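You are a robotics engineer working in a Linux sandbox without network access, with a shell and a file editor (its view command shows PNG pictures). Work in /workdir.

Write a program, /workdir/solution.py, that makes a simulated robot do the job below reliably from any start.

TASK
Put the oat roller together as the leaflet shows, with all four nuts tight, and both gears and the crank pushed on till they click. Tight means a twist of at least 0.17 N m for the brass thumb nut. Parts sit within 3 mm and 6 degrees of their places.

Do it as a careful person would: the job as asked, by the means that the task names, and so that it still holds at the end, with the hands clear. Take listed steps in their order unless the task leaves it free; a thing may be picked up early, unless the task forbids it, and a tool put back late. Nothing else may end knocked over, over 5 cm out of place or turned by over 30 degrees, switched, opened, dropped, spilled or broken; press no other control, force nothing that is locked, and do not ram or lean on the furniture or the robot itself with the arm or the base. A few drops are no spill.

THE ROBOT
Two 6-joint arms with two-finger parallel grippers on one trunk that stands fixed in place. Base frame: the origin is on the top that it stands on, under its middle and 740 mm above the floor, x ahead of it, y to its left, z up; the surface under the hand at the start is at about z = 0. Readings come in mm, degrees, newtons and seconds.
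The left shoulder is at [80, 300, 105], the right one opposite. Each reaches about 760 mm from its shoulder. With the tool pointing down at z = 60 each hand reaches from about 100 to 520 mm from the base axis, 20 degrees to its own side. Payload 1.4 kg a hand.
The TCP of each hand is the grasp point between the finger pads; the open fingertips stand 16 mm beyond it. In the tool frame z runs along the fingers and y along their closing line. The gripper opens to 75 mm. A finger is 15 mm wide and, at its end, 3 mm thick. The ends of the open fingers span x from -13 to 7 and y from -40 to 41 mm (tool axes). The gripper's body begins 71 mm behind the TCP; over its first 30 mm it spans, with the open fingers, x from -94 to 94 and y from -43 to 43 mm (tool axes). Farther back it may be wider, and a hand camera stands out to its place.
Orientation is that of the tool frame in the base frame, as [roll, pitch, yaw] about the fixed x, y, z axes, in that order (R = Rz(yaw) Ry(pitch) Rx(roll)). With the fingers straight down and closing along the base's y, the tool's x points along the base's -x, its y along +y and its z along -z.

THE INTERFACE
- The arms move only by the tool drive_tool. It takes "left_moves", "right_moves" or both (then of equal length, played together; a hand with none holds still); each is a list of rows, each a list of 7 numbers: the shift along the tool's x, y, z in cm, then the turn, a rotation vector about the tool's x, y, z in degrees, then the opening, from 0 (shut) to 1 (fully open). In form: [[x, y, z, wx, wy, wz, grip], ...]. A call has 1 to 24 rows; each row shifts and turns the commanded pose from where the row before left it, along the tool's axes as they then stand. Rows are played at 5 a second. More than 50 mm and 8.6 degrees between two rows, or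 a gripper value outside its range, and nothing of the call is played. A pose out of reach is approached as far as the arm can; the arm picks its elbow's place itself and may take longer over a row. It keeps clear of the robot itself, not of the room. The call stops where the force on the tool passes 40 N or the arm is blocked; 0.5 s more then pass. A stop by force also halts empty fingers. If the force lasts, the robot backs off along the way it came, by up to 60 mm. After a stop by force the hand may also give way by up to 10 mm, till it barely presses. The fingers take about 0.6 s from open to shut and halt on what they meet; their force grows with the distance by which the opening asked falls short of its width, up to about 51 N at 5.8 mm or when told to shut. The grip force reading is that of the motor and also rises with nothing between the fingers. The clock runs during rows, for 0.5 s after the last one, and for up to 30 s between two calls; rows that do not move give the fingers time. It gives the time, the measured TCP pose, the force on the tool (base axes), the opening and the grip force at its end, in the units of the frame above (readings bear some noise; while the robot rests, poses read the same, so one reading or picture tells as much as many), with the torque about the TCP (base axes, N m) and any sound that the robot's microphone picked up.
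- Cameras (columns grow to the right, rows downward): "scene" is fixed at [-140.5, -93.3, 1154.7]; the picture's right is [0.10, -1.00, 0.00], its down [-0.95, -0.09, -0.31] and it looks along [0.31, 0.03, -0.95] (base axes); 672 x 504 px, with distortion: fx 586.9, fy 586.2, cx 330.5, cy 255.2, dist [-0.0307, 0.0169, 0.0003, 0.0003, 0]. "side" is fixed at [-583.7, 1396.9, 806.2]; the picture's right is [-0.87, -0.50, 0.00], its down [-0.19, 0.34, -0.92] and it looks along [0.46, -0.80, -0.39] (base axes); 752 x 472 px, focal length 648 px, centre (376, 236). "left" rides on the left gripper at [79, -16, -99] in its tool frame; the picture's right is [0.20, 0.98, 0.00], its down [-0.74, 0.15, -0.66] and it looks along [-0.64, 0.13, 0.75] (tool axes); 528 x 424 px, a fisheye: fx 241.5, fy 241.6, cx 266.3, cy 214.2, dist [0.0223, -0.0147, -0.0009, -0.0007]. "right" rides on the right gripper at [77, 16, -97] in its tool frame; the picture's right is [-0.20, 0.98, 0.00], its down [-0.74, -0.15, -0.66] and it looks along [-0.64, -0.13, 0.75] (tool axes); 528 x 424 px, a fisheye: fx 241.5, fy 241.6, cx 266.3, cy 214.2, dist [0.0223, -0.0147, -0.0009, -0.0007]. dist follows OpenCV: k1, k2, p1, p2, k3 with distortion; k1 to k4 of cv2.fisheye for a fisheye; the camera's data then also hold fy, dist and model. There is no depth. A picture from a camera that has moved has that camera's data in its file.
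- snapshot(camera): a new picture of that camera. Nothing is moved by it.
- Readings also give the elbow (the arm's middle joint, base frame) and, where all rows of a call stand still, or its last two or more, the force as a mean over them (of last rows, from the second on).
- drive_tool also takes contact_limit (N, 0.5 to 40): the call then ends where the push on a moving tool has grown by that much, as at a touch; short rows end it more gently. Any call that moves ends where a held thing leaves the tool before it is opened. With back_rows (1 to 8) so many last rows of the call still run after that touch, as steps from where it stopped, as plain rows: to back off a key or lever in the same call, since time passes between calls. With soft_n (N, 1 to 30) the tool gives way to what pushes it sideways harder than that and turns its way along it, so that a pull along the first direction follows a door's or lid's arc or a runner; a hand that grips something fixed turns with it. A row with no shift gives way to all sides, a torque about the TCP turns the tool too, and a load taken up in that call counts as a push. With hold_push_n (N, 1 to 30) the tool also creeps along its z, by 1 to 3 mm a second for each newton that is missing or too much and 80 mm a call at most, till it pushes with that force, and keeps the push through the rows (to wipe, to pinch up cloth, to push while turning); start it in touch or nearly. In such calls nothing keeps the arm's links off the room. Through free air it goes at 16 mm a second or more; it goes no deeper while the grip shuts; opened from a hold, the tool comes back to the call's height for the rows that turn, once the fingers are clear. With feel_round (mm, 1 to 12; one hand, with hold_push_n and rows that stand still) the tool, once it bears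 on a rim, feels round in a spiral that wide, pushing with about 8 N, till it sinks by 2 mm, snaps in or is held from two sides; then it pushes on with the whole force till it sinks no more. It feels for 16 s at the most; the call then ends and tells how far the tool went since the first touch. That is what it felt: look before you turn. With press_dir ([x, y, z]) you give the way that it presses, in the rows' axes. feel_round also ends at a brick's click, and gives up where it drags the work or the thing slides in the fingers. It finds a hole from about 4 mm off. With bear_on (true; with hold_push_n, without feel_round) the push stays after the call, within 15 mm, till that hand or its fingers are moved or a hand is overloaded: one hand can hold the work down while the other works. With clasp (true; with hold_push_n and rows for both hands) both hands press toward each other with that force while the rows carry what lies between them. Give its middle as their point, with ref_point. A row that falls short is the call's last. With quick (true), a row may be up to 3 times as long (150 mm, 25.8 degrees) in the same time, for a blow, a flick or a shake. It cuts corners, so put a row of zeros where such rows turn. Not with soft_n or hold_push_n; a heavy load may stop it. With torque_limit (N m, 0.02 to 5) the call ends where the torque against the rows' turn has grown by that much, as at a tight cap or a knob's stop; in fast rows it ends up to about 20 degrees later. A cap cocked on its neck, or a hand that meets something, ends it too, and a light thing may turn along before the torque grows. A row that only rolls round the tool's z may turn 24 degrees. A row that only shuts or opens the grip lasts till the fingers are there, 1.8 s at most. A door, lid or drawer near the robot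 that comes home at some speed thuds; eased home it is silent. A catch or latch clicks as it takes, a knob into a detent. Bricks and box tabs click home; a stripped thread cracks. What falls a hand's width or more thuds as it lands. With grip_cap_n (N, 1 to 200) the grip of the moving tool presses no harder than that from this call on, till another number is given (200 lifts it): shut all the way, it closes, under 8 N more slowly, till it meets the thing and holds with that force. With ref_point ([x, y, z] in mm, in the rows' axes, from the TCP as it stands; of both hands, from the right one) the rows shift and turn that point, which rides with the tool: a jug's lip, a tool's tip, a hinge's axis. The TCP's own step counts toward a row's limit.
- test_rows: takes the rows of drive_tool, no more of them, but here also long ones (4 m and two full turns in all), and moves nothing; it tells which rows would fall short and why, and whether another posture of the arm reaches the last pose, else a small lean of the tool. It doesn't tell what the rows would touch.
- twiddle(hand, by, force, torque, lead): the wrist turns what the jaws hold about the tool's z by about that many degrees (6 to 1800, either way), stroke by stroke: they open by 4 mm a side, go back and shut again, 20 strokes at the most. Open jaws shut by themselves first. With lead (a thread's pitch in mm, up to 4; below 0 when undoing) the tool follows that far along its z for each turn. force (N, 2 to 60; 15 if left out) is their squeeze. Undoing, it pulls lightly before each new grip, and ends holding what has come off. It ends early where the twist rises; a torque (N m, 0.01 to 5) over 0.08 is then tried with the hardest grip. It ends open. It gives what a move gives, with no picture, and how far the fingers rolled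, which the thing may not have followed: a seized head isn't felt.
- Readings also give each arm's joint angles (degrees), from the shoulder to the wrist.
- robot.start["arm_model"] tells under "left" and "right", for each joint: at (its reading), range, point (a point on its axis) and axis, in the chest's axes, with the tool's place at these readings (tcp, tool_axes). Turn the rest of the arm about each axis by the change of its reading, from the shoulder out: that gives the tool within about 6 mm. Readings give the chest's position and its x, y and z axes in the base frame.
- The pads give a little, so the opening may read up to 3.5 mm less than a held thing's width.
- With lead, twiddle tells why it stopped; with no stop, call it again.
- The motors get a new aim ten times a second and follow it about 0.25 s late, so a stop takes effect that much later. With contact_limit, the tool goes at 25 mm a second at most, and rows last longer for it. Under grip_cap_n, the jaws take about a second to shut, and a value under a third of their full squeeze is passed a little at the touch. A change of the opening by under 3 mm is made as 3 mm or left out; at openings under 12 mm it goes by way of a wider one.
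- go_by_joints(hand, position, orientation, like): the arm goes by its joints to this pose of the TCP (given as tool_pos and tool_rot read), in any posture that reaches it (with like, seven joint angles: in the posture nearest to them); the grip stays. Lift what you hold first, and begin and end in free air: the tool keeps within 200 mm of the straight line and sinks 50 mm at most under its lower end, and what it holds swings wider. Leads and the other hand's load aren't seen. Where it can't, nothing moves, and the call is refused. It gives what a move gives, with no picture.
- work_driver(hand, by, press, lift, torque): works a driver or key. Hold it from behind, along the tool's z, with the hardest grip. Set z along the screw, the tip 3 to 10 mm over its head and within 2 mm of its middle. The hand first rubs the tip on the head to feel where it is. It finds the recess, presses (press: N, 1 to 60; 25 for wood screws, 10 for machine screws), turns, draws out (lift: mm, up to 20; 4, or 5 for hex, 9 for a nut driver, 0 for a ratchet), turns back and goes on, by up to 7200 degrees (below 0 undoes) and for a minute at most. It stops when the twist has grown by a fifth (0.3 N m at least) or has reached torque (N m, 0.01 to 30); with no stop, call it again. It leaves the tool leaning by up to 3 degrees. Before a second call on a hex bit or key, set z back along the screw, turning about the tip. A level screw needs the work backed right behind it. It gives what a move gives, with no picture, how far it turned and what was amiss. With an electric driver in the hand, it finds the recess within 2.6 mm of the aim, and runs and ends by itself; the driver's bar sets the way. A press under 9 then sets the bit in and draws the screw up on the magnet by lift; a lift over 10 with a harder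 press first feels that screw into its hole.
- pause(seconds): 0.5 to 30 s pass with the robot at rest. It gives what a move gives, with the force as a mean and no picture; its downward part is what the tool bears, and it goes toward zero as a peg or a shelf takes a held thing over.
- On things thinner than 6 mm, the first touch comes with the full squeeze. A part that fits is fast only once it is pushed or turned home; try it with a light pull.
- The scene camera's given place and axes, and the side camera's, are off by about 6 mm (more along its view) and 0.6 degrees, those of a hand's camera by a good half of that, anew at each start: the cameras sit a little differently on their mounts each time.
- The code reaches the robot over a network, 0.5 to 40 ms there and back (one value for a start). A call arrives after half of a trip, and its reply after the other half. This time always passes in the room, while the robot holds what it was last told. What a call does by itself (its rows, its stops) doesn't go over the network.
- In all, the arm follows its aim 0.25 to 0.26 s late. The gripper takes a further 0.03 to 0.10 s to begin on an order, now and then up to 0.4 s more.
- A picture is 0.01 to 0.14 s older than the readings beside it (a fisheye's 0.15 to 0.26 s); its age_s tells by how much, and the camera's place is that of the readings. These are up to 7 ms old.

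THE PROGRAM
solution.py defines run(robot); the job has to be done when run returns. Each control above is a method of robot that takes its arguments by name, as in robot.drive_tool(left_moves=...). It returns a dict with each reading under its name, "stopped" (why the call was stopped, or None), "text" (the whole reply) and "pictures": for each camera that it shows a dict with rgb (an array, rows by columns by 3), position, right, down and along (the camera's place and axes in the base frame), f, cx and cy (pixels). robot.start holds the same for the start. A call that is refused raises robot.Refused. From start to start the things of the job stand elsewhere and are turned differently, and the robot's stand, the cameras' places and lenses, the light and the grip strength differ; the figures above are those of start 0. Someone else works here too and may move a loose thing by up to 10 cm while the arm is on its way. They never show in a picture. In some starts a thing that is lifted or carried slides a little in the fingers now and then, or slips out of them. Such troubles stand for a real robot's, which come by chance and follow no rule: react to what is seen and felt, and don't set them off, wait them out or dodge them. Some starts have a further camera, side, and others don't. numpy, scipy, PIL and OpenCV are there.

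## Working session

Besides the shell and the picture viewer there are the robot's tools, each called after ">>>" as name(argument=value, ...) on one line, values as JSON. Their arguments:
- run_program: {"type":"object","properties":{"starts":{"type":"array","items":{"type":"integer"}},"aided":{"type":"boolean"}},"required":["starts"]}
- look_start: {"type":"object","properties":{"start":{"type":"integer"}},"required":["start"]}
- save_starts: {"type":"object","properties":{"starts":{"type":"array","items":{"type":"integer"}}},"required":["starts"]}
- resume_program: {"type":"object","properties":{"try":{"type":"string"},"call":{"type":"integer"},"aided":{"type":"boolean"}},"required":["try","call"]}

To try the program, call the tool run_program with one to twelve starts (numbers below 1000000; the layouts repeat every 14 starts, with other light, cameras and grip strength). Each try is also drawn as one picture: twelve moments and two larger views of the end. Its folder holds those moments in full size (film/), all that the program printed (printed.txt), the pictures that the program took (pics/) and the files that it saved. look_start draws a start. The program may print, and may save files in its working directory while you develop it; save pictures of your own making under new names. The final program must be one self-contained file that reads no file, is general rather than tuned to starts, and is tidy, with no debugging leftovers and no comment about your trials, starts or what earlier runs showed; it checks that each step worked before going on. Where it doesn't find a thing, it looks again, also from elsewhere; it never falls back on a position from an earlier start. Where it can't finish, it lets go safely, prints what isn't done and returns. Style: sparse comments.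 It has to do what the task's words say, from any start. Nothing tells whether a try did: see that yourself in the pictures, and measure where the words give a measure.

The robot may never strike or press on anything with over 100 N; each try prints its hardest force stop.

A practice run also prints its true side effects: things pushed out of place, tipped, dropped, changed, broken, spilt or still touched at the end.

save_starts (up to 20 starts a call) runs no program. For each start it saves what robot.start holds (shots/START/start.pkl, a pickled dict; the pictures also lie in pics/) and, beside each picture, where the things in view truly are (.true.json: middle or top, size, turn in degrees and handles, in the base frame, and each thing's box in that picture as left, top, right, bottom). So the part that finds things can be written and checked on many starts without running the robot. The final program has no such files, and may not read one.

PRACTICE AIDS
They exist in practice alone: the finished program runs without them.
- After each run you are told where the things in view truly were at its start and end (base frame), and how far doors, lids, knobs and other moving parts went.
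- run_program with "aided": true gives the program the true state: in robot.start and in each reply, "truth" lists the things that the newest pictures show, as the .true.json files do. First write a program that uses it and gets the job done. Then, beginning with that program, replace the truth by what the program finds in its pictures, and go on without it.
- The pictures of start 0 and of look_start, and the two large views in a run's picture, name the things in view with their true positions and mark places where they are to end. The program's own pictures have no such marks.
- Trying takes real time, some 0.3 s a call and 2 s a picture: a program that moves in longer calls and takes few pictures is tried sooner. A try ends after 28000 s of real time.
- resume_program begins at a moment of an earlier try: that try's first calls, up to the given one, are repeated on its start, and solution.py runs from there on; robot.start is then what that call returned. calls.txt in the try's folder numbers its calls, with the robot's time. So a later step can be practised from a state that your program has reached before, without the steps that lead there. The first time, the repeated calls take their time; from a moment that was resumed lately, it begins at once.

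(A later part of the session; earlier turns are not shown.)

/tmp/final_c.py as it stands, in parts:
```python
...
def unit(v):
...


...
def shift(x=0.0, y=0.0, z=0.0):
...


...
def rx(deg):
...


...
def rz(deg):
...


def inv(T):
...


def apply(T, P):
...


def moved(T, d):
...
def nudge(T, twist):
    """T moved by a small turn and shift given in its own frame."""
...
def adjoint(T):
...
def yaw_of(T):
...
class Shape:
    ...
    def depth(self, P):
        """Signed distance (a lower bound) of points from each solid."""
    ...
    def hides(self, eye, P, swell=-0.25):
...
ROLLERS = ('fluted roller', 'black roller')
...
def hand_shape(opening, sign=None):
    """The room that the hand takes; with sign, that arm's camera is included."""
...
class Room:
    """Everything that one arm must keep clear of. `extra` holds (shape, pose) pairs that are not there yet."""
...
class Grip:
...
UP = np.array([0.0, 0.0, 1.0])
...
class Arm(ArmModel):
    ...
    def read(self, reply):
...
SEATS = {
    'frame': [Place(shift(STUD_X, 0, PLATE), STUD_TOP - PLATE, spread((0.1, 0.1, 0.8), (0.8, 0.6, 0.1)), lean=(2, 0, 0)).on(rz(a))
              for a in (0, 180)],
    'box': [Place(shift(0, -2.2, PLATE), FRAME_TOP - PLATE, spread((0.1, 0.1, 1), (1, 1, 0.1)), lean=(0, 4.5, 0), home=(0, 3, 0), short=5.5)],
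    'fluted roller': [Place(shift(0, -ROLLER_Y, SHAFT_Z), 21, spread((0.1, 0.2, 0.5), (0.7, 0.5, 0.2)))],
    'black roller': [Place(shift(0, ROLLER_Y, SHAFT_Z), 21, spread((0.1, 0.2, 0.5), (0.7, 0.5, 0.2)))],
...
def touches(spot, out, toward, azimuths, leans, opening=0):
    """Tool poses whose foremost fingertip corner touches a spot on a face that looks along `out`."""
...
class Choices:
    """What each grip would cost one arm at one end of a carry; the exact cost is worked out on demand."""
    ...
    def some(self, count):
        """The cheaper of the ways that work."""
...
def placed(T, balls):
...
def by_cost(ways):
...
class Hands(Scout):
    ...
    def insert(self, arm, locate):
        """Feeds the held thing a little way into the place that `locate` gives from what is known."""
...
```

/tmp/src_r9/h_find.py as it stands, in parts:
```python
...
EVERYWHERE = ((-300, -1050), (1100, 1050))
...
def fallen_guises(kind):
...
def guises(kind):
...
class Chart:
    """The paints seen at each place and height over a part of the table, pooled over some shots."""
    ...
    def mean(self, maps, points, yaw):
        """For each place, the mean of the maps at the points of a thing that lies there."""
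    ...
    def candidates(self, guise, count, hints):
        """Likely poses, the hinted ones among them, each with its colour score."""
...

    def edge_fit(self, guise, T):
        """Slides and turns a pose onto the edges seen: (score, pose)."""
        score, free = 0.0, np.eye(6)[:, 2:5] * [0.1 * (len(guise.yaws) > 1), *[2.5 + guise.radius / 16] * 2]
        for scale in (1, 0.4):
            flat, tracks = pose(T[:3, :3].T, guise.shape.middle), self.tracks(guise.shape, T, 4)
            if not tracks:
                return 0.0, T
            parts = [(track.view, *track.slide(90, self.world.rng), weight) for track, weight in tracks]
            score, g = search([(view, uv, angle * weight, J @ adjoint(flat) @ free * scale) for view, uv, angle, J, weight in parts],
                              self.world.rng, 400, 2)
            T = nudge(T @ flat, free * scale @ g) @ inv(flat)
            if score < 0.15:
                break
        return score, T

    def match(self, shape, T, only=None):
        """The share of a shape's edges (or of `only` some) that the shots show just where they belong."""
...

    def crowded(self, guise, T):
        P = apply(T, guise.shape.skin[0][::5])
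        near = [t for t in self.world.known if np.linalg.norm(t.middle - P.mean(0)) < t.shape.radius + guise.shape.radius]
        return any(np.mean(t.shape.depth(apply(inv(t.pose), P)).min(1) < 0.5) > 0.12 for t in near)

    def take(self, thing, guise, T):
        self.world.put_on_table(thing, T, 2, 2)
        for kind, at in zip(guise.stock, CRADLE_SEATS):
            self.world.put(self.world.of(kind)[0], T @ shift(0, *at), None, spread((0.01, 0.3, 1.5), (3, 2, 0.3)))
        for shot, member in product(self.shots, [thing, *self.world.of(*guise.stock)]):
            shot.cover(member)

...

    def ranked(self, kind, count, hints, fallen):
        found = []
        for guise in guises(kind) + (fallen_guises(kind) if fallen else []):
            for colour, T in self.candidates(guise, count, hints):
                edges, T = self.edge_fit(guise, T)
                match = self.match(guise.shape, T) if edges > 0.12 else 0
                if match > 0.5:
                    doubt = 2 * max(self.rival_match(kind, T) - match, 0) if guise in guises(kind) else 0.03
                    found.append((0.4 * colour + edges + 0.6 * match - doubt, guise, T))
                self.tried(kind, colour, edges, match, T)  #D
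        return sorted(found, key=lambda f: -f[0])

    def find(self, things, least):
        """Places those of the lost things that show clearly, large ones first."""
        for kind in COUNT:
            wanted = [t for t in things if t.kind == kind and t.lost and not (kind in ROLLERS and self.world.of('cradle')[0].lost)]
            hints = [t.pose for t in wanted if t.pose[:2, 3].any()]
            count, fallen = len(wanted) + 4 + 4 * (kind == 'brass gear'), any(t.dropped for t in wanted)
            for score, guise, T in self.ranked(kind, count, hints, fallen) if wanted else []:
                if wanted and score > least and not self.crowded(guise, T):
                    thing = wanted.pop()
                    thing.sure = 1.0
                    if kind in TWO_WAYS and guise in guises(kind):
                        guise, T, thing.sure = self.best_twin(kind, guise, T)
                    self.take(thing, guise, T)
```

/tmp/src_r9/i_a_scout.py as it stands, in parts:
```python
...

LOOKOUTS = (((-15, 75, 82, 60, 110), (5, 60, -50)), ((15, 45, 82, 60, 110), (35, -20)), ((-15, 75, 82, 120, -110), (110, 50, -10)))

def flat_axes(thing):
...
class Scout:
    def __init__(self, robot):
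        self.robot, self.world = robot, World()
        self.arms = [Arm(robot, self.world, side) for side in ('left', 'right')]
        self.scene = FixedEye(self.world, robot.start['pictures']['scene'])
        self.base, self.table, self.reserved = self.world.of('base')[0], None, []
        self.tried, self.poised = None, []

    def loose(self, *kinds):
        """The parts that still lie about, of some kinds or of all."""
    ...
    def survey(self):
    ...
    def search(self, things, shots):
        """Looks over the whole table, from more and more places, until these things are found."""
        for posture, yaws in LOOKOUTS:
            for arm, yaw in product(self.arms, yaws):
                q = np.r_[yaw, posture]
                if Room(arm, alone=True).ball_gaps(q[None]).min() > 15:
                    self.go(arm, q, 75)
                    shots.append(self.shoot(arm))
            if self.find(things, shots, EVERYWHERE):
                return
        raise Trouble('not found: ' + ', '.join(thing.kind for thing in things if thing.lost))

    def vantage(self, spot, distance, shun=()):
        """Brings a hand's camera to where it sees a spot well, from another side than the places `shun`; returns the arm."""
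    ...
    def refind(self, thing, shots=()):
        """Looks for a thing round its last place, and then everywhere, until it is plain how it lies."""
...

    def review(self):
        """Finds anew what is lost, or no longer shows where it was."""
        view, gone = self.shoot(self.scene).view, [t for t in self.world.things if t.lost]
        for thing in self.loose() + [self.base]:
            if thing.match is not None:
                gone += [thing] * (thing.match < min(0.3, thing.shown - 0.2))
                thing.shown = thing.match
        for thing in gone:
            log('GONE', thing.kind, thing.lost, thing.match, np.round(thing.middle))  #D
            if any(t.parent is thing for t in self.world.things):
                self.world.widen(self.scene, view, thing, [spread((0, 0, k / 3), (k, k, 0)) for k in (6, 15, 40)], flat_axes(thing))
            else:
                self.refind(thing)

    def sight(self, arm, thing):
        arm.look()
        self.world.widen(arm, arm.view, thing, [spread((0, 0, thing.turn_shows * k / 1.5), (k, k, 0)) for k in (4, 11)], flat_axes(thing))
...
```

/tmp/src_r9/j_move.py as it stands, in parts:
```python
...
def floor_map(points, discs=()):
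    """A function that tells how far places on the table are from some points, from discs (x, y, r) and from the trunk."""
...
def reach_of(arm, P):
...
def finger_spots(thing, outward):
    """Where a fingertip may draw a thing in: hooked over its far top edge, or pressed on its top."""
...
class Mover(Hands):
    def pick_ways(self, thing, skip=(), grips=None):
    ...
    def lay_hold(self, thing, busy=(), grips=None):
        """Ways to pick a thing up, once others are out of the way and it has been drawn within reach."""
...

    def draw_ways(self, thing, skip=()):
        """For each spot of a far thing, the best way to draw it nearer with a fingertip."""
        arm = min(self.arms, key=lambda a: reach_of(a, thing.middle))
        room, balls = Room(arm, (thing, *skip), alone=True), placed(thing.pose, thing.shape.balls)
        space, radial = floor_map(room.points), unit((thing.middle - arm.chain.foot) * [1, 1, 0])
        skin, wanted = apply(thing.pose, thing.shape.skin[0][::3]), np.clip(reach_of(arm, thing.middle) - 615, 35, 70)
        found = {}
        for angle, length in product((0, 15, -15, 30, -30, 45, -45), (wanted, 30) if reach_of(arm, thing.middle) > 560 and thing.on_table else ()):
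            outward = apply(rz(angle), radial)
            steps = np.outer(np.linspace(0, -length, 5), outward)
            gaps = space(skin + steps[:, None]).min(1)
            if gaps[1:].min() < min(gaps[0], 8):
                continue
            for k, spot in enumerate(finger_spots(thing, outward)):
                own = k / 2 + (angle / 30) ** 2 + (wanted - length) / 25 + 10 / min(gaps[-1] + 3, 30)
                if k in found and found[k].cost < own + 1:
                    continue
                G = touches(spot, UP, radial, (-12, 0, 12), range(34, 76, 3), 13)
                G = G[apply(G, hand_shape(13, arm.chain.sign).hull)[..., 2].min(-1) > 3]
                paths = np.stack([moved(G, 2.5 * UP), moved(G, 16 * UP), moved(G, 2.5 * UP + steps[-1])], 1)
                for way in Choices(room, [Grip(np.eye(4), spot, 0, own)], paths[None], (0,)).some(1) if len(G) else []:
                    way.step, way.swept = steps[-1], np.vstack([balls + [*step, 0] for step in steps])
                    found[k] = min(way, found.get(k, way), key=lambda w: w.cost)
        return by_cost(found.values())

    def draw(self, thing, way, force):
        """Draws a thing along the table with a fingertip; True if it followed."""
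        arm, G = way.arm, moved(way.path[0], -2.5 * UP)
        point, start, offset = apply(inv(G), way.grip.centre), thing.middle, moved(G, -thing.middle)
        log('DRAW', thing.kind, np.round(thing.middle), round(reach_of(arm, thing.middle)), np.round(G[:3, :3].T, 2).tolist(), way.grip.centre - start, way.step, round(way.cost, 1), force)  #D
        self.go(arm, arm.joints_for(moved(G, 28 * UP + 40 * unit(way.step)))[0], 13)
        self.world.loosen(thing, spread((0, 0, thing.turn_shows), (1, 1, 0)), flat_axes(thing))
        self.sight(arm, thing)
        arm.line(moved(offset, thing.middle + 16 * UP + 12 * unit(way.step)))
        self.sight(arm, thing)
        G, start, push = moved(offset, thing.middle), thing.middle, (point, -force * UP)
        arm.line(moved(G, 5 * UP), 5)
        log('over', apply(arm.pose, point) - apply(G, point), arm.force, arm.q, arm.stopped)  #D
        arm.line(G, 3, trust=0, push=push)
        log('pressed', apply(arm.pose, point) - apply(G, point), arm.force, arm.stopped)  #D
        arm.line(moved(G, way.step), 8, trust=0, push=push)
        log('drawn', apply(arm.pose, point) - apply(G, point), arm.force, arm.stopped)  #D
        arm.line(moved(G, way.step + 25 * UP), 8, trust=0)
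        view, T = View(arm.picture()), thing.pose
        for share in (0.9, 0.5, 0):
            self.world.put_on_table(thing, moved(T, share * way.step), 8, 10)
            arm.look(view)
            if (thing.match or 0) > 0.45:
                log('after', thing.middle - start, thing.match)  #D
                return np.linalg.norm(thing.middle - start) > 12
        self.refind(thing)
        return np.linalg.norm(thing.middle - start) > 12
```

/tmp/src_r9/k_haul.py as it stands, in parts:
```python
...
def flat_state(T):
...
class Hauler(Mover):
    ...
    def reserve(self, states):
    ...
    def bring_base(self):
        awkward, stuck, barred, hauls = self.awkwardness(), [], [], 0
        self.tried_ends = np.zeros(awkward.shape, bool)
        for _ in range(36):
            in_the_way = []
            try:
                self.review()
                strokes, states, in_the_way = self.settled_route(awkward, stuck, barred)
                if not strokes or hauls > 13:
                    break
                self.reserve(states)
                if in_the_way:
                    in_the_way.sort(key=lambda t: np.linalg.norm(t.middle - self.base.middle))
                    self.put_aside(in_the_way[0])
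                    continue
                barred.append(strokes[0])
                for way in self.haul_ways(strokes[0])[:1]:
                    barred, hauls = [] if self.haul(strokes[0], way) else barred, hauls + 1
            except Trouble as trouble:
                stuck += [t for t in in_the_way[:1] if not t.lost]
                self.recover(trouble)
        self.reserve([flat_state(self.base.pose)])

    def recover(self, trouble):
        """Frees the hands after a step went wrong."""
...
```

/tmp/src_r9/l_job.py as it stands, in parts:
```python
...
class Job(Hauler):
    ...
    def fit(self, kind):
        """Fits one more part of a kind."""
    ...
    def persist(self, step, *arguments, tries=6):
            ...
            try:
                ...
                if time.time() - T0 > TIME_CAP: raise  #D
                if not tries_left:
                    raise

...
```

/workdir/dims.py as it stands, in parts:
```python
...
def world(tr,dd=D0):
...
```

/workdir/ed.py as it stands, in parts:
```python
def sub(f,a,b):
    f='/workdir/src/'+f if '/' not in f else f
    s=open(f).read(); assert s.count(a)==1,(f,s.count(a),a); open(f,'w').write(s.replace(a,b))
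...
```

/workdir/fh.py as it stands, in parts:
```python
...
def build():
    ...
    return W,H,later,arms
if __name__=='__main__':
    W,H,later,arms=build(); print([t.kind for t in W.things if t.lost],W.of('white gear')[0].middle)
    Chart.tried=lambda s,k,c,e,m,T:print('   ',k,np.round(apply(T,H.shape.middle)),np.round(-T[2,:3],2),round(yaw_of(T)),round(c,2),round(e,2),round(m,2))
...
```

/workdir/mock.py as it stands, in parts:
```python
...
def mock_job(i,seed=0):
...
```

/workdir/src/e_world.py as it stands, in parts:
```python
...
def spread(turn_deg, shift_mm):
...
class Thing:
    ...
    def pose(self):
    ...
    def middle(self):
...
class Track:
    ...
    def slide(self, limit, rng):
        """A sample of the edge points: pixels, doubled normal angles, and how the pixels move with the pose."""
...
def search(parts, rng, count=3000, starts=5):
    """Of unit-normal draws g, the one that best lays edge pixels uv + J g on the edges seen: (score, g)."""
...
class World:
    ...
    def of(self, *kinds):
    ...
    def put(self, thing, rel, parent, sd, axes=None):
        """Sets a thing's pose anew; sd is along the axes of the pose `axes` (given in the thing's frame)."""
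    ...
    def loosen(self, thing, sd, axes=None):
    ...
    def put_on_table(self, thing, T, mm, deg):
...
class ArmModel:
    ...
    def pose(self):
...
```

```bash
cd /workdir; export OMP_NUM_THREADS=1 OPENBLAS_NUM_THREADS=1; grep -n -A16 "def hides" src/b_shape.py; sed -n '/def settled_route/,/def haul(/p' src/k_haul.py
python3 - <<'E'
import sys; sys.path.insert(0,'/workdir')
from ed import *
sub('h_find.py',"""    def ranked(self, kind, count, hints, fallen):""","""    def propped_fit(self, guise, T):
        \"\"\"Like edge_fit, for a thing that leans on something and so may be tilted.\"\"\"
        score, free = 0.0, np.diag([0.1, 0.1, 0.06, 5, 5, 4])
        for scale in (1, 0.5, 0.25):
            flat, tracks = pose(T[:3, :3].T, guise.shape.middle), self.tracks(guise.shape, T, 4)
            if not tracks:
                return 0.0, T
            parts = [(track.view, *track.slide(90, self.world.rng), weight) for track, weight in tracks]
            score, g = search([(view, uv, angle * weight, J @ adjoint(flat) @ free * scale) for view, uv, angle, J, weight in parts],
                              self.world.rng, 1500, 3)
            T = nudge(T @ flat, free * scale @ g) @ inv(flat)
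        return score, T

    def ranked(self, kind, count, hints, fallen):""")
E
cat > fh2.py <<'E'
exec(open('fh.py').read().split("if __name__")[0])
W,H,later,arms=build()
for S in (later[:2],later[2:],later):
    H.lost=True; ch=Chart(W,S,(np.array((160,-600)),np.array((640,-120)))); print(len(S))
    for guise in guises('hopper')+fallen_guises('hopper'):
        for colour,T in ch.candidates(guise,5,[]):
            e,T=ch.edge_fit(guise,T); m=ch.match(guise.shape,T) if e>0.12 else 0
            if m>0.15:
                t0=time.time(); e2,T2=ch.propped_fit(guise,T); print('  ',np.round(apply(T2,H.shape.middle)),np.round(-T2[2,:3],2),round(yaw_of(T2)),'low %.1f'%apply(T2,H.shape.hull)[:,2].min(),'col %.2f e %.2f m %.2f -> e %.2f m %.2f'%(colour,e,m,e2,ch.match(guise.shape,T2)),'%.1fs'%(time.time()-t0))
E
timeout 200 python3 fh2.py
```

```text
146:    def hides(self, eye, P, swell=-0.25):
147-        d = unit(P - eye)
148-        c = self.middle - eye
149-        near = np.flatnonzero(np.linalg.norm(c - d * np.maximum(d @ c, 0)[:, None], axis=1) < self.radius + abs(swell))
150-        out = np.zeros(len(P), bool)
151-        if len(near):
152-            out[near] = self.cast(eye, P[near], swell).min(1) < 1
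153-        return out
    def settled_route(self, awkward, stuck, barred):
        """A route for the base whose end has been tried out in detail; what is learnt goes into `awkward`."""
        for _ in range(12):
            route = self.base_route(awkward, stuck, barred)
            end = route[1][-1]
            if self.tried_ends[cell(end)]:
                break
            extra, turn = self.hindrance(end), (YAWS - np.degrees(end[2]) + 180) % 360 - 180
            apart = np.sqrt((turn[:, None, None] / 14) ** 2 + ((XS[:, None] - end[0]) / 45) ** 2 + ((YS - end[1]) / 45) ** 2)
            awkward += extra * np.exp(-apart ** 2)
            self.tried_ends |= apart < 0.3
            if extra < 0.6:
                break
        return route

    def base_route(self, awkward, stuck, barred):
        """The cheapest strokes for the base, the states that it passes, and the things that must make way."""
        free = [t for t in self.loose() if t.kind not in ROLLERS and t not in stuck and min(reach_of(a, t.middle) for a in self.arms) < 640]
        fixed = [t.outline for t in self.world.known if t not in free and t is not self.base]
        fixed += [*np.split(FOOT_PLATES, 2), np.array(list(product((-100, 45), (-45, 45))))]
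        blocked = (contacts(fixed, 8) > 0) | (awkward == np.inf)
        touched, crowded = (contacts([t.outline for t in free], margin) for margin in (6, 26))
        finish = awkward + 1.5 * (contacts(fixed, 26) > 0)
        hope = np.where(blocked, np.inf, finish).astype(np.float32)
        for _, (axis, step) in product(range(36), enumerate((0.13, 0.07, 0.07))):
            np.minimum(hope, np.minimum(np.roll(hope, 1, axis), np.roll(hope, -1, axis)) + np.float32(step), out=hope)
        start = flat_state(self.base.pose)
        states, cost, bits, strokes = start[None], np.zeros(1), np.zeros(1, np.int32), np.zeros((1, 0), int)
        best = np.inf, [], 0
        for depth in range(12):
            last = bits | crowded[cell(states)] * bool(depth)
            total = cost + RELAY_COST * np.bitwise_count(last) + np.minimum(finish[cell(states)], 1e4)
            if total.min() < best[0]:
                best = total.min(), strokes[total.argmin()], last[total.argmin()]
            passed = onward(states[:, None, None], TRAILS)
            ends = [states[:, None, :2] + spin(v, states[:, None, 2]) for v in (STROKES[:, 0], STROKES.sum(1))]
            effort = np.min([sum((beyond(reach_of(arm, end), 230, 520) / 70) ** 2 for end in ends) for arm in self.arms], 0)
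            allowed = (effort < 9) & ~blocked[cell(passed)].any(-1)
            if not depth:
                allowed[0, barred] = False
            i, k = np.nonzero(allowed)
            states, cost, strokes = passed[i, k, -1], cost[i] + 1 + effort[i, k], np.c_[strokes[i], k]
            bits = bits[i] | np.bitwise_or.reduce(touched[cell(passed[i, k])], -1)
            order = np.argsort(cost + RELAY_COST * np.bitwise_count(bits) + hope[cell(states)])
            order = order[np.sort(np.unique(np.ravel_multi_index([c[order] // 2 for c in cell(states)], hope.shape), return_index=True)[1])][:2500]
            states, cost, bits, strokes = states[order], cost[order], bits[order], strokes[order]
            if not len(order) or cost.min() + hope.min() > best[0]:
                break
        passed = [start]
        for k in best[1]:
            passed += list(onward(passed[-1], TRAILS[k]))
        log('ROUTE', round(best[0], 1), list(best[1]), 'from', start * [1, 1, 57.3], 'to', passed[-1] * [1, 1, 57.3], round(finish[cell(passed[-1])], 1), round(hope.min(), 1), [t.kind for k, t in enumerate(free) if best[2] >> k & 1])  #D
        return list(best[1]), passed, [t for k, t in enumerate(free) if best[2] >> k & 1]

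    def reserve(self, states):
        end = flat_pose(states[-1])
        self.reserved = [(*apply(flat_pose(state), (x, y, 0))[:2], 52) for state in states for x, y in product((-52, 0, 52), (-38, 38))]
        self.reserved += [(*apply(end, (x, 0, 0))[:2], r) for x, r in ((0, 135), (130, 55), (190, 55))]

    def haul_ways(self, stroke):
        base, (stud, step) = self.base, STROKES[stroke]
        grips = [g for g in grips_of('base') if np.allclose(g.centre[:2], stud)]
        force, ways = base.pose[:3, :3] @ np.r_[3.5 * unit(step), 10], []
        for arm in self.arms:
            ends = []
            for T in (base.pose, base.pose @ flat_pose(TRAILS[stroke, -1])):
                room, G = Room(arm, (base,), [(base.shape, T)], True), T @ np.array([g.tool for g in grips])[:, None]
                stretched = beyond(arm.joints_for(G, False)[0][..., 2], 72, np.inf) / 6
                ends.append(Choices(room, grips, pick_paths(G), (6, 4), wrench(arm, G, force) + stretched))
            ways += cheapest(*ends)
        return by_cost(ways)

    def haul(self, stroke, way):
2
   [ 208. -517.   59.] [ 0.99  0.06 -0.16] -49 low 5.2 col 0.18 e 0.13 m 0.27 -> e 0.35 m 0.59 0.1s
   [ 397. -362.   38.] [ 0.01  0.85 -0.52] 37 low 0.5 col 0.40 e 0.28 m 0.41 -> e 0.44 m 0.64 0.1s
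   [ 398. -363.   37.] [ 0.03 -0.01  1.  ] 168 low -2.8 col 0.35 e 0.12 m 0.27 -> e 0.19 m 0.28 0.1s
2
   [ 383. -349.   37.] [ 0.13  0.15 -0.98] 58 low -9.3 col 0.41 e 0.13 m 0.24 -> e 0.15 m 0.22 0.1s
   [ 375. -330.   48.] [ 0.99  0.15 -0.  ] -62 low -12.1 col 0.32 e 0.14 m 0.37 -> e 0.20 m 0.40 0.1s
   [ 397. -361.   36.] [-0.04  0.85 -0.52] 37 low -2.2 col 0.38 e 0.14 m 0.32 -> e 0.31 m 0.58 0.1s
   [ 393. -350.   21.] [ 0.05  0.87 -0.49] -141 low -17.7 col 0.34 e 0.15 m 0.39 -> e 0.22 m 0.44 0.1s
   [ 394. -352.   21.] [ 0.05  0.86 -0.51] -140 low -17.7 col 0.28 e 0.14 m 0.29 -> e 0.19 m 0.48 0.1s
   [ 335. -277.   34.] [-0.15  0.94 -0.29] -3 low -9.4 col 0.26 e 0.14 m 0.18 -> e 0.03 m 0.15 0.1s
   [ 239. -486.   32.] [ 0.08  0.95 -0.29] 140 low -8.3 col 0.10 e 0.33 m 0.19 -> e 0.52 m 0.57 0.0s
4
   [ 397. -362.   39.] [-0.01  0.86 -0.52] 36 low 1.0 col 0.39 e 0.23 m 0.40 -> e 0.40 m 0.63 0.1s
   [ 318. -185.   34.] [ 0.01  0.98 -0.19] -179 low -6.2 col 0.17 e 0.18 m 0.26 -> e 0.27 m 0.22 0.1s
   [ 397. -363.   38.] [0.04 0.01 1.  ] 92 low -2.7 col 0.28 e 0.15 m 0.25 -> e 0.14 m 0.29 0.2s
   [ 396. -363.   39.] [ 0.06 -0.02  1.  ] 161 low -3.0 col 0.35 e 0.12 m 0.25 -> e 0.11 m 0.29 0.2s
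```

```bash
cd /workdir; export OMP_NUM_THREADS=1 OPENBLAS_NUM_THREADS=1
python3 - <<'E'
import sys,re; sys.path.insert(0,'/workdir')
from ed import *
s=open('src/h_find.py').read(); a=s.index("    def propped_fit"); b=s.index("    def ranked("); open('src/h_find.py','w').write(s[:a]+s[b:])
sub('h_find.py','''    def edge_fit(self, guise, T):
        """Slides and turns a pose onto the edges seen: (score, pose)."""
        score, free = 0.0, np.eye(6)[:, 2:5] * [0.1 * (len(guise.yaws) > 1), *[2.5 + guise.radius / 16] * 2]
        for scale in (1, 0.4):
''','''    def edge_fit(self, guise, T, tilt=False):
        """Slides and turns a pose onto the edges seen, and tilts it if asked to: (score, pose)."""
        score, free = 0.0, np.eye(6)[:, 2:5] * [0.1 * (len(guise.yaws) > 1), *[2.5 + guise.radius / 16] * 2]
        free, scales, effort = (np.diag([0.1, 0.1, 0.06, 5, 5, 4]), (1, 0.5, 0.25), (1500, 3)) if tilt else (free, (1, 0.4), (400, 2))
        for scale in scales:
''')
sub('h_find.py',"self.world.rng, 400, 2)","self.world.rng, *effort)")
sub('h_find.py','''    def crowded(self, guise, T):
''','''    def contact(self, guise, T, margin):
        """The largest share of a thing's surface that lies within a margin of one of the known things."""
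''')
sub('h_find.py',"return any(np.mean(t.shape.depth(apply(inv(t.pose), P)).min(1) < 0.5) > 0.12 for t in near)","return max((np.mean(t.shape.depth(apply(inv(t.pose), P)).min(1) < margin) for t in near), default=0)")
sub('h_find.py',"not self.crowded(guise, T)","self.contact(guise, T, 0.5) <= 0.12")
sub('h_find.py','''        self.world.put_on_table(thing, T, 2, 2)
''','''        self.world.put_on_table(thing, T, 2, 2)
        if (T @ inv(guise.rest))[2, 2] < 0.9999:
            self.world.loosen(thing, spread((2, 2, 0), (0, 0, 1.5)), flat_axes(thing))
''')
sub('h_find.py','''                if match > 0.5:
''','''                if fallen and guise.radius > 25 and colour > 0.25 and match < 0.6 and self.contact(guise, T, 10):
                    match, edges, T = max((match, edges, T), self.propped(guise, T, match + 0.12), key=lambda fit: fit[0])
                if match > 0.5:
''')
sub('h_find.py','''    def ranked(self, kind, count, hints, fallen):''','''    def propped(self, guise, T, least):
        """Fits a thing as leaning on another: (match, edge score, pose); the match is 0 if that is not plausible."""
        edges, T = self.edge_fit(guise, T, True)
        match, lowest = self.match(guise.shape, T), apply(T, guise.shape.hull)[:, 2].min()
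        return match * (match > least and abs(lowest) < 4), edges, moved(T, -lowest * UP)

    def ranked(self, kind, count, hints, fallen):''')
# hidden things, vain searches
sub('i_a_scout.py',"        self.tried, self.poised = None, []","        self.tried, self.poised, self.vain_searches = None, [], 0")
sub('i_a_scout.py','''            if self.find(things, shots, EVERYWHERE):
                return
''','''            if self.find(things, shots, EVERYWHERE):
                self.vain_searches = 0
                return
        self.vain_searches += 1
''')
sub('i_a_scout.py','''    def review(self):''','''    def covered(self, thing):
        """Whether another loose part lies over a thing."""
        return any(t.shape.hides(apply(inv(t.pose), thing.middle + 900 * UP), apply(inv(t.pose), thing.middle[None]), 8)[0]
                   for t in self.loose() if t is not thing and t.shape.radius > thing.shape.radius)

    def review(self):''')
sub('i_a_scout.py','''            else:
                self.refind(thing)

    def sight''','''            elif thing.lost or not self.covered(thing):
                self.refind(thing)

    def sight''')
sub('k_haul.py','''                self.recover(trouble)
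        self.reserve([flat''','''                if self.vain_searches >= MOST_SEARCHES:
                    raise
                self.recover(trouble)
        self.reserve([flat''')
sub('l_job.py',"                if not tries_left:\n","                if not tries_left or self.vain_searches >= MOST_SEARCHES:\n")
sub('i_a_scout.py',"LOOKOUTS = (","MOST_SEARCHES = 4\nLOOKOUTS = (")
# drawing hemmed-in things clear
s=open('src/j_move.py').read(); a=s.index("    def draw_ways"); b=s.index("    def draw(self")
s=s[:a]+'''    def draw_ways(self, thing, skip=()):
        """Ways to draw a thing with a fingertip: nearer if it is far off, or else away from what hems it in."""
        if not thing.on_table:
            return []
        arm = min(self.arms, key=lambda a: reach_of(a, thing.middle))
        if reach_of(arm, thing.middle) > 560:
            lengths = np.clip(reach_of(arm, thing.middle) - 615, 35, 70), 30
            ways = self.strokes(arm, thing, skip, (0, 15, -15, 30, -30, 45, -45), lengths, (-12, 0, 12), range(34, 76, 3))
            if ways:
                return ways
        return by_cost(way for arm in self.arms if reach_of(arm, thing.middle) < 640
                       for way in self.strokes(arm, thing, skip, range(-180, 180, 30), (50, 30), range(0, 360, 30), range(0, 61, 15), True))

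    def strokes(self, arm, thing, skip, angles, lengths, azimuths, leans, freeing=False):
        """For each spot of a thing, the best stroke that draws it along at one of some angles to the way toward the arm."""
        room, balls = Room(arm, (thing, *skip), alone=True), placed(thing.pose, thing.shape.balls)
        space, radial = floor_map(room.points), unit((thing.middle - arm.chain.foot) * [1, 1, 0])
        skin, found = apply(thing.pose, thing.shape.skin[0][::3]), {}
        for angle, length in product(angles, lengths):
            outward = apply(rz(angle), radial)
            steps = np.outer(np.linspace(0, -length, 5), outward)
            gaps = space(skin + steps[:, None]).min(1)
            if gaps[1:].min() < min(gaps[0], 8) or freeing and (gaps[2] < gaps[0] + 3 or gaps[-1] < gaps[0] + 12):
                continue
            for k, spot in enumerate(finger_spots(thing, outward)):
                own = k / 2 + (lengths[0] - length) / 25 + 10 / min(gaps[-1] + 3, 30) + (40 / gaps[-1] if freeing else (angle / 30) ** 2)
                if k in found and found[k].cost < own + 1:
                    continue
                G = touches(spot, UP, radial, azimuths, leans, 13)
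                G = G[apply(G, hand_shape(13, arm.chain.sign).hull)[..., 2].min(-1) > 3]
                paths = np.stack([moved(G, 2.5 * UP), moved(G, 16 * UP), moved(G, 2.5 * UP + steps[-1])], 1)
                for way in Choices(room, [Grip(np.eye(4), spot, 0, own)], paths[None], (0,)).some(1) if len(G) else []:
                    way.step, way.swept = steps[-1], np.vstack([balls + [*step, 0] for step in steps])
                    found[k] = min(way, found.get(k, way), key=lambda w: w.cost)
        return by_cost(found.values())

'''+s[b:]
open('src/j_move.py','w').write(s)
E
sh mk.sh >/dev/null 2>&1
cat > fh3.py <<'E'
exec(open('fh.py').read().split("if __name__")[0])
W,H,later,arms=build()
for S in (later[:1],later[:2],later[2:],later):
    t0=time.time(); H.lost=True; ch=Chart(W,S,EVERYWHERE); ch.find([H],0.66); print(len(S),'lost',H.lost,np.round(H.middle),np.round(-H.pose[2,:3],2),round(yaw_of(H.pose)),'%.0fs'%(time.time()-t0))
J=Scout.__new__(Scout); J.world=W; print('covered',[t.kind for t in J.loose() if J.covered(t)]); print(repr(H.pose))
pickle.dump([(t.kind,t.pose) for t in W.things],open('/tmp/w175.pkl','wb'))
E
cat > mt.py <<'E'
exec(open('mock.py').read().split("if __name__")[0])
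def tucked(dx,dy,flip,B=shift(387,-107)@rz(-158)):
    job=mock_job(11); W=job.world; job.survey(); W.put_on_table(job.base,B,1,1); job.reserve([flat_state(B)])
    for kind in ('frame','box',*ROLLERS,'bar'):
        for t,s in zip(W.of(kind),SEATS[kind]): t.seat=copy(s); t.done=True; W.put(t,s.goal,job.base,spread(0.1,0.1))
    nut=min(W.of('nut'),key=lambda t:np.linalg.norm(t.middle-(399,-20,8))); W.put_on_table(nut,B@shift(dx,dy)@(shift(z=15)@rx(180) if flip else np.eye(4)),1,1)
    t0=time.time(); print('CASE',dx,dy,flip,np.round(nut.middle),'picks',len(job.pick_ways(nut)),flush=True)
    try:
        ways=job.lay_hold(nut); print('  held ways',len(ways),np.round(apply(inv(B),nut.middle)),'%.0fs'%(time.time()-t0),flush=True)
        return job,nut
    except Trouble as e: print('  FAILED',e,'%.0fs'%(time.time()-t0),flush=True)
if __name__=='__main__':
    for c in eval(sys.argv[1]): tucked(*c)
E
(timeout 200 python3 fh3.py > /tmp/z1.txt 2>&1 &); timeout 200 python3 mt.py "[(50,-84.5,1),(25,-85,1),(0,-90,0),(97.5,0,0),(-97.5,10,1),(20,84.5,0)]" 2>&1 | cut -c1-230; cat /tmp/z1.txt
```

```text
CASE 50 -84.5 1 [309. -47.   8.] picks 5
  held ways 5 [ 50. -84.   8.] 17s
CASE 25 -85 1 [332. -38.   8.] picks 2
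  held ways 2 [ 25. -85.   8.] 15s
CASE 0 -90 0 [353. -24.   8.] picks 4
  held ways 4 [  0. -90.   8.] 4s
CASE 97.5 0 0 [ 297. -144.    8.] picks 1
  held ways 1 [98.  0.  8.] 3s
CASE -97.5 10 1 [481. -80.   8.] picks 0
10 59.0 DRAW nut [481. -80.   8.] 567 [[-0.22, 0.67, -0.71], [0.95, 0.31, -0.0], [0.22, -0.67, -0.71]] [-0.05  0.05  7.5 ] [ 37.13 -33.48  -0.  ] 4.3 5.0
  held ways 10 [-117.   50.    8.] 22s
CASE 20 84.5 0 [ 400. -193.    8.] picks 3
  held ways 3 [20. 85.  8.] 4s
1 lost True [ 421. -103.   38.] [ 0.  0. -1.] 122 4s
2 lost True [ 421. -103.   38.] [ 0.  0. -1.] 122 4s
2 lost True [ 421. -103.   38.] [ 0.  0. -1.] 122 4s
4 lost True [ 421. -103.   38.] [ 0.  0. -1.] 122 5s
covered []
array([[  -0.52,   -0.85,   -0.  ,  420.9 ],
       [   0.85,   -0.52,   -0.  , -102.77],
       [  -0.  ,   -0.  ,    1.  ,    0.12],
       [   0.  ,    0.  ,    0.  ,    1.  ]])
```

```bash
cd /workdir; export OMP_NUM_THREADS=1 OPENBLAS_NUM_THREADS=1
cat > fh4.py <<'E'
exec(open('fh.py').read().split("if __name__")[0])
W,H,later,arms=build()
Chart.tried=lambda s,k,c,e,m,T:np.linalg.norm(apply(T,H.shape.middle)-(397,-362,35))<25 and print('   ',np.round(apply(T,H.shape.middle)),np.round(-T[2,:3],2),round(yaw_of(T)),round(c,2),round(e,2),round(m,2))
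_p=Chart.propped
def pr(s,g,T,l):
    r=_p(s,g,T,l); print('     propped',round(l,2),round(r[0],2),round(r[1],2),np.round(apply(r[2],H.shape.middle))); return r
Chart.propped=pr
H.lost=True; ch=Chart(W,later,EVERYWHERE); ch.find([H],0.66); print(H.lost)
g=fallen_guises('hopper')[1]; T=shift(397,-362)@rz(37-yaw_of(g.rest))@g.rest; print([ch.contact(g,T,m) for m in(0.5,5,10,20)],g.shape.radius,W.of('white gear')[0].shape.radius)
E
timeout 100 python3 fh4.py; grep -n -A14 "def depth" src/b_shape.py
python3 - <<'E'
import cv2,glob,json,numpy as np
F=sorted(glob.glob('runs/039_start179/pics/*scene.png')); print([f.split('/')[-1][:3] for f in F])
F=[f for f in F if int(f.split('/')[-1][:3])<330][:24]; T=[]
for f in F:
    im=cv2.resize(cv2.imread(f)[70:430,110:500],(320,295)); cv2.putText(im,f.split('/')[-1][:3],(3,16),0,0.6,(0,0,255),2); T.append(im)
while len(T)%6: T.append(T[0]*0)
cv2.imwrite('/tmp/m.png',np.vstack([np.hstack(T[i:i+6]) for i in range(0,len(T),6)]))
E
```

```text
     propped 0.35 0.0 0.18 [ 398. -362.   42.]
    [ 399. -363.   38.] [-0. -0.  1.] 0 0.28 0.15 0.23
     propped 0.38 0.0 0.15 [ 398. -362.   41.]
    [ 399. -363.   38.] [-0. -0.  1.] 0 0.36 0.13 0.26
     propped 0.12 0.29 0.12 [ 387. -370.   45.]
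    [ 387. -370.   45.] [0.07 0.07 1.  ] 32 0.35 0.12 0.29
True
[0.04225352112676056, 0.07042253521126761, 0.10422535211267606, 0.1643192488262911] 80.47359815492284 18.59462287867114
61:    def depth(self, P):
62-        """Signed distance (a lower bound) of points from each solid."""
63-        return np.maximum.reduceat(P @ self.planes[:, :3].T + self.planes[:, 3], self.first, -1)
64-
65-    def near(self, P, margin):
66-        """Which points lie within a margin of the box round some solid."""
67-        found = np.zeros(len(P), bool)
68-        x, y, z = P.T
69-        for low, high in self.boxes + [[-margin], [margin]]:
70-            found |= (z > low[2]) & (z < high[2]) & (x > low[0]) & (x < high[0]) & (y > low[1]) & (y < high[1])
71-        return found
72-
73-    def clears(self, P, margin):
74-        return bool(np.all(self.depth(P[self.near(P, margin + 2)]) > margin))
75-
['000', '004', '024', '041', '042', '052', '053', '072', '073', '081', '101', '116', '131', '145', '167', '189', '204', '205', '235', '267', '312', '329', '357', '375', '417', '442', '476', '478', '480', '482', '484', '486', '488', '490', '492', '494']
```

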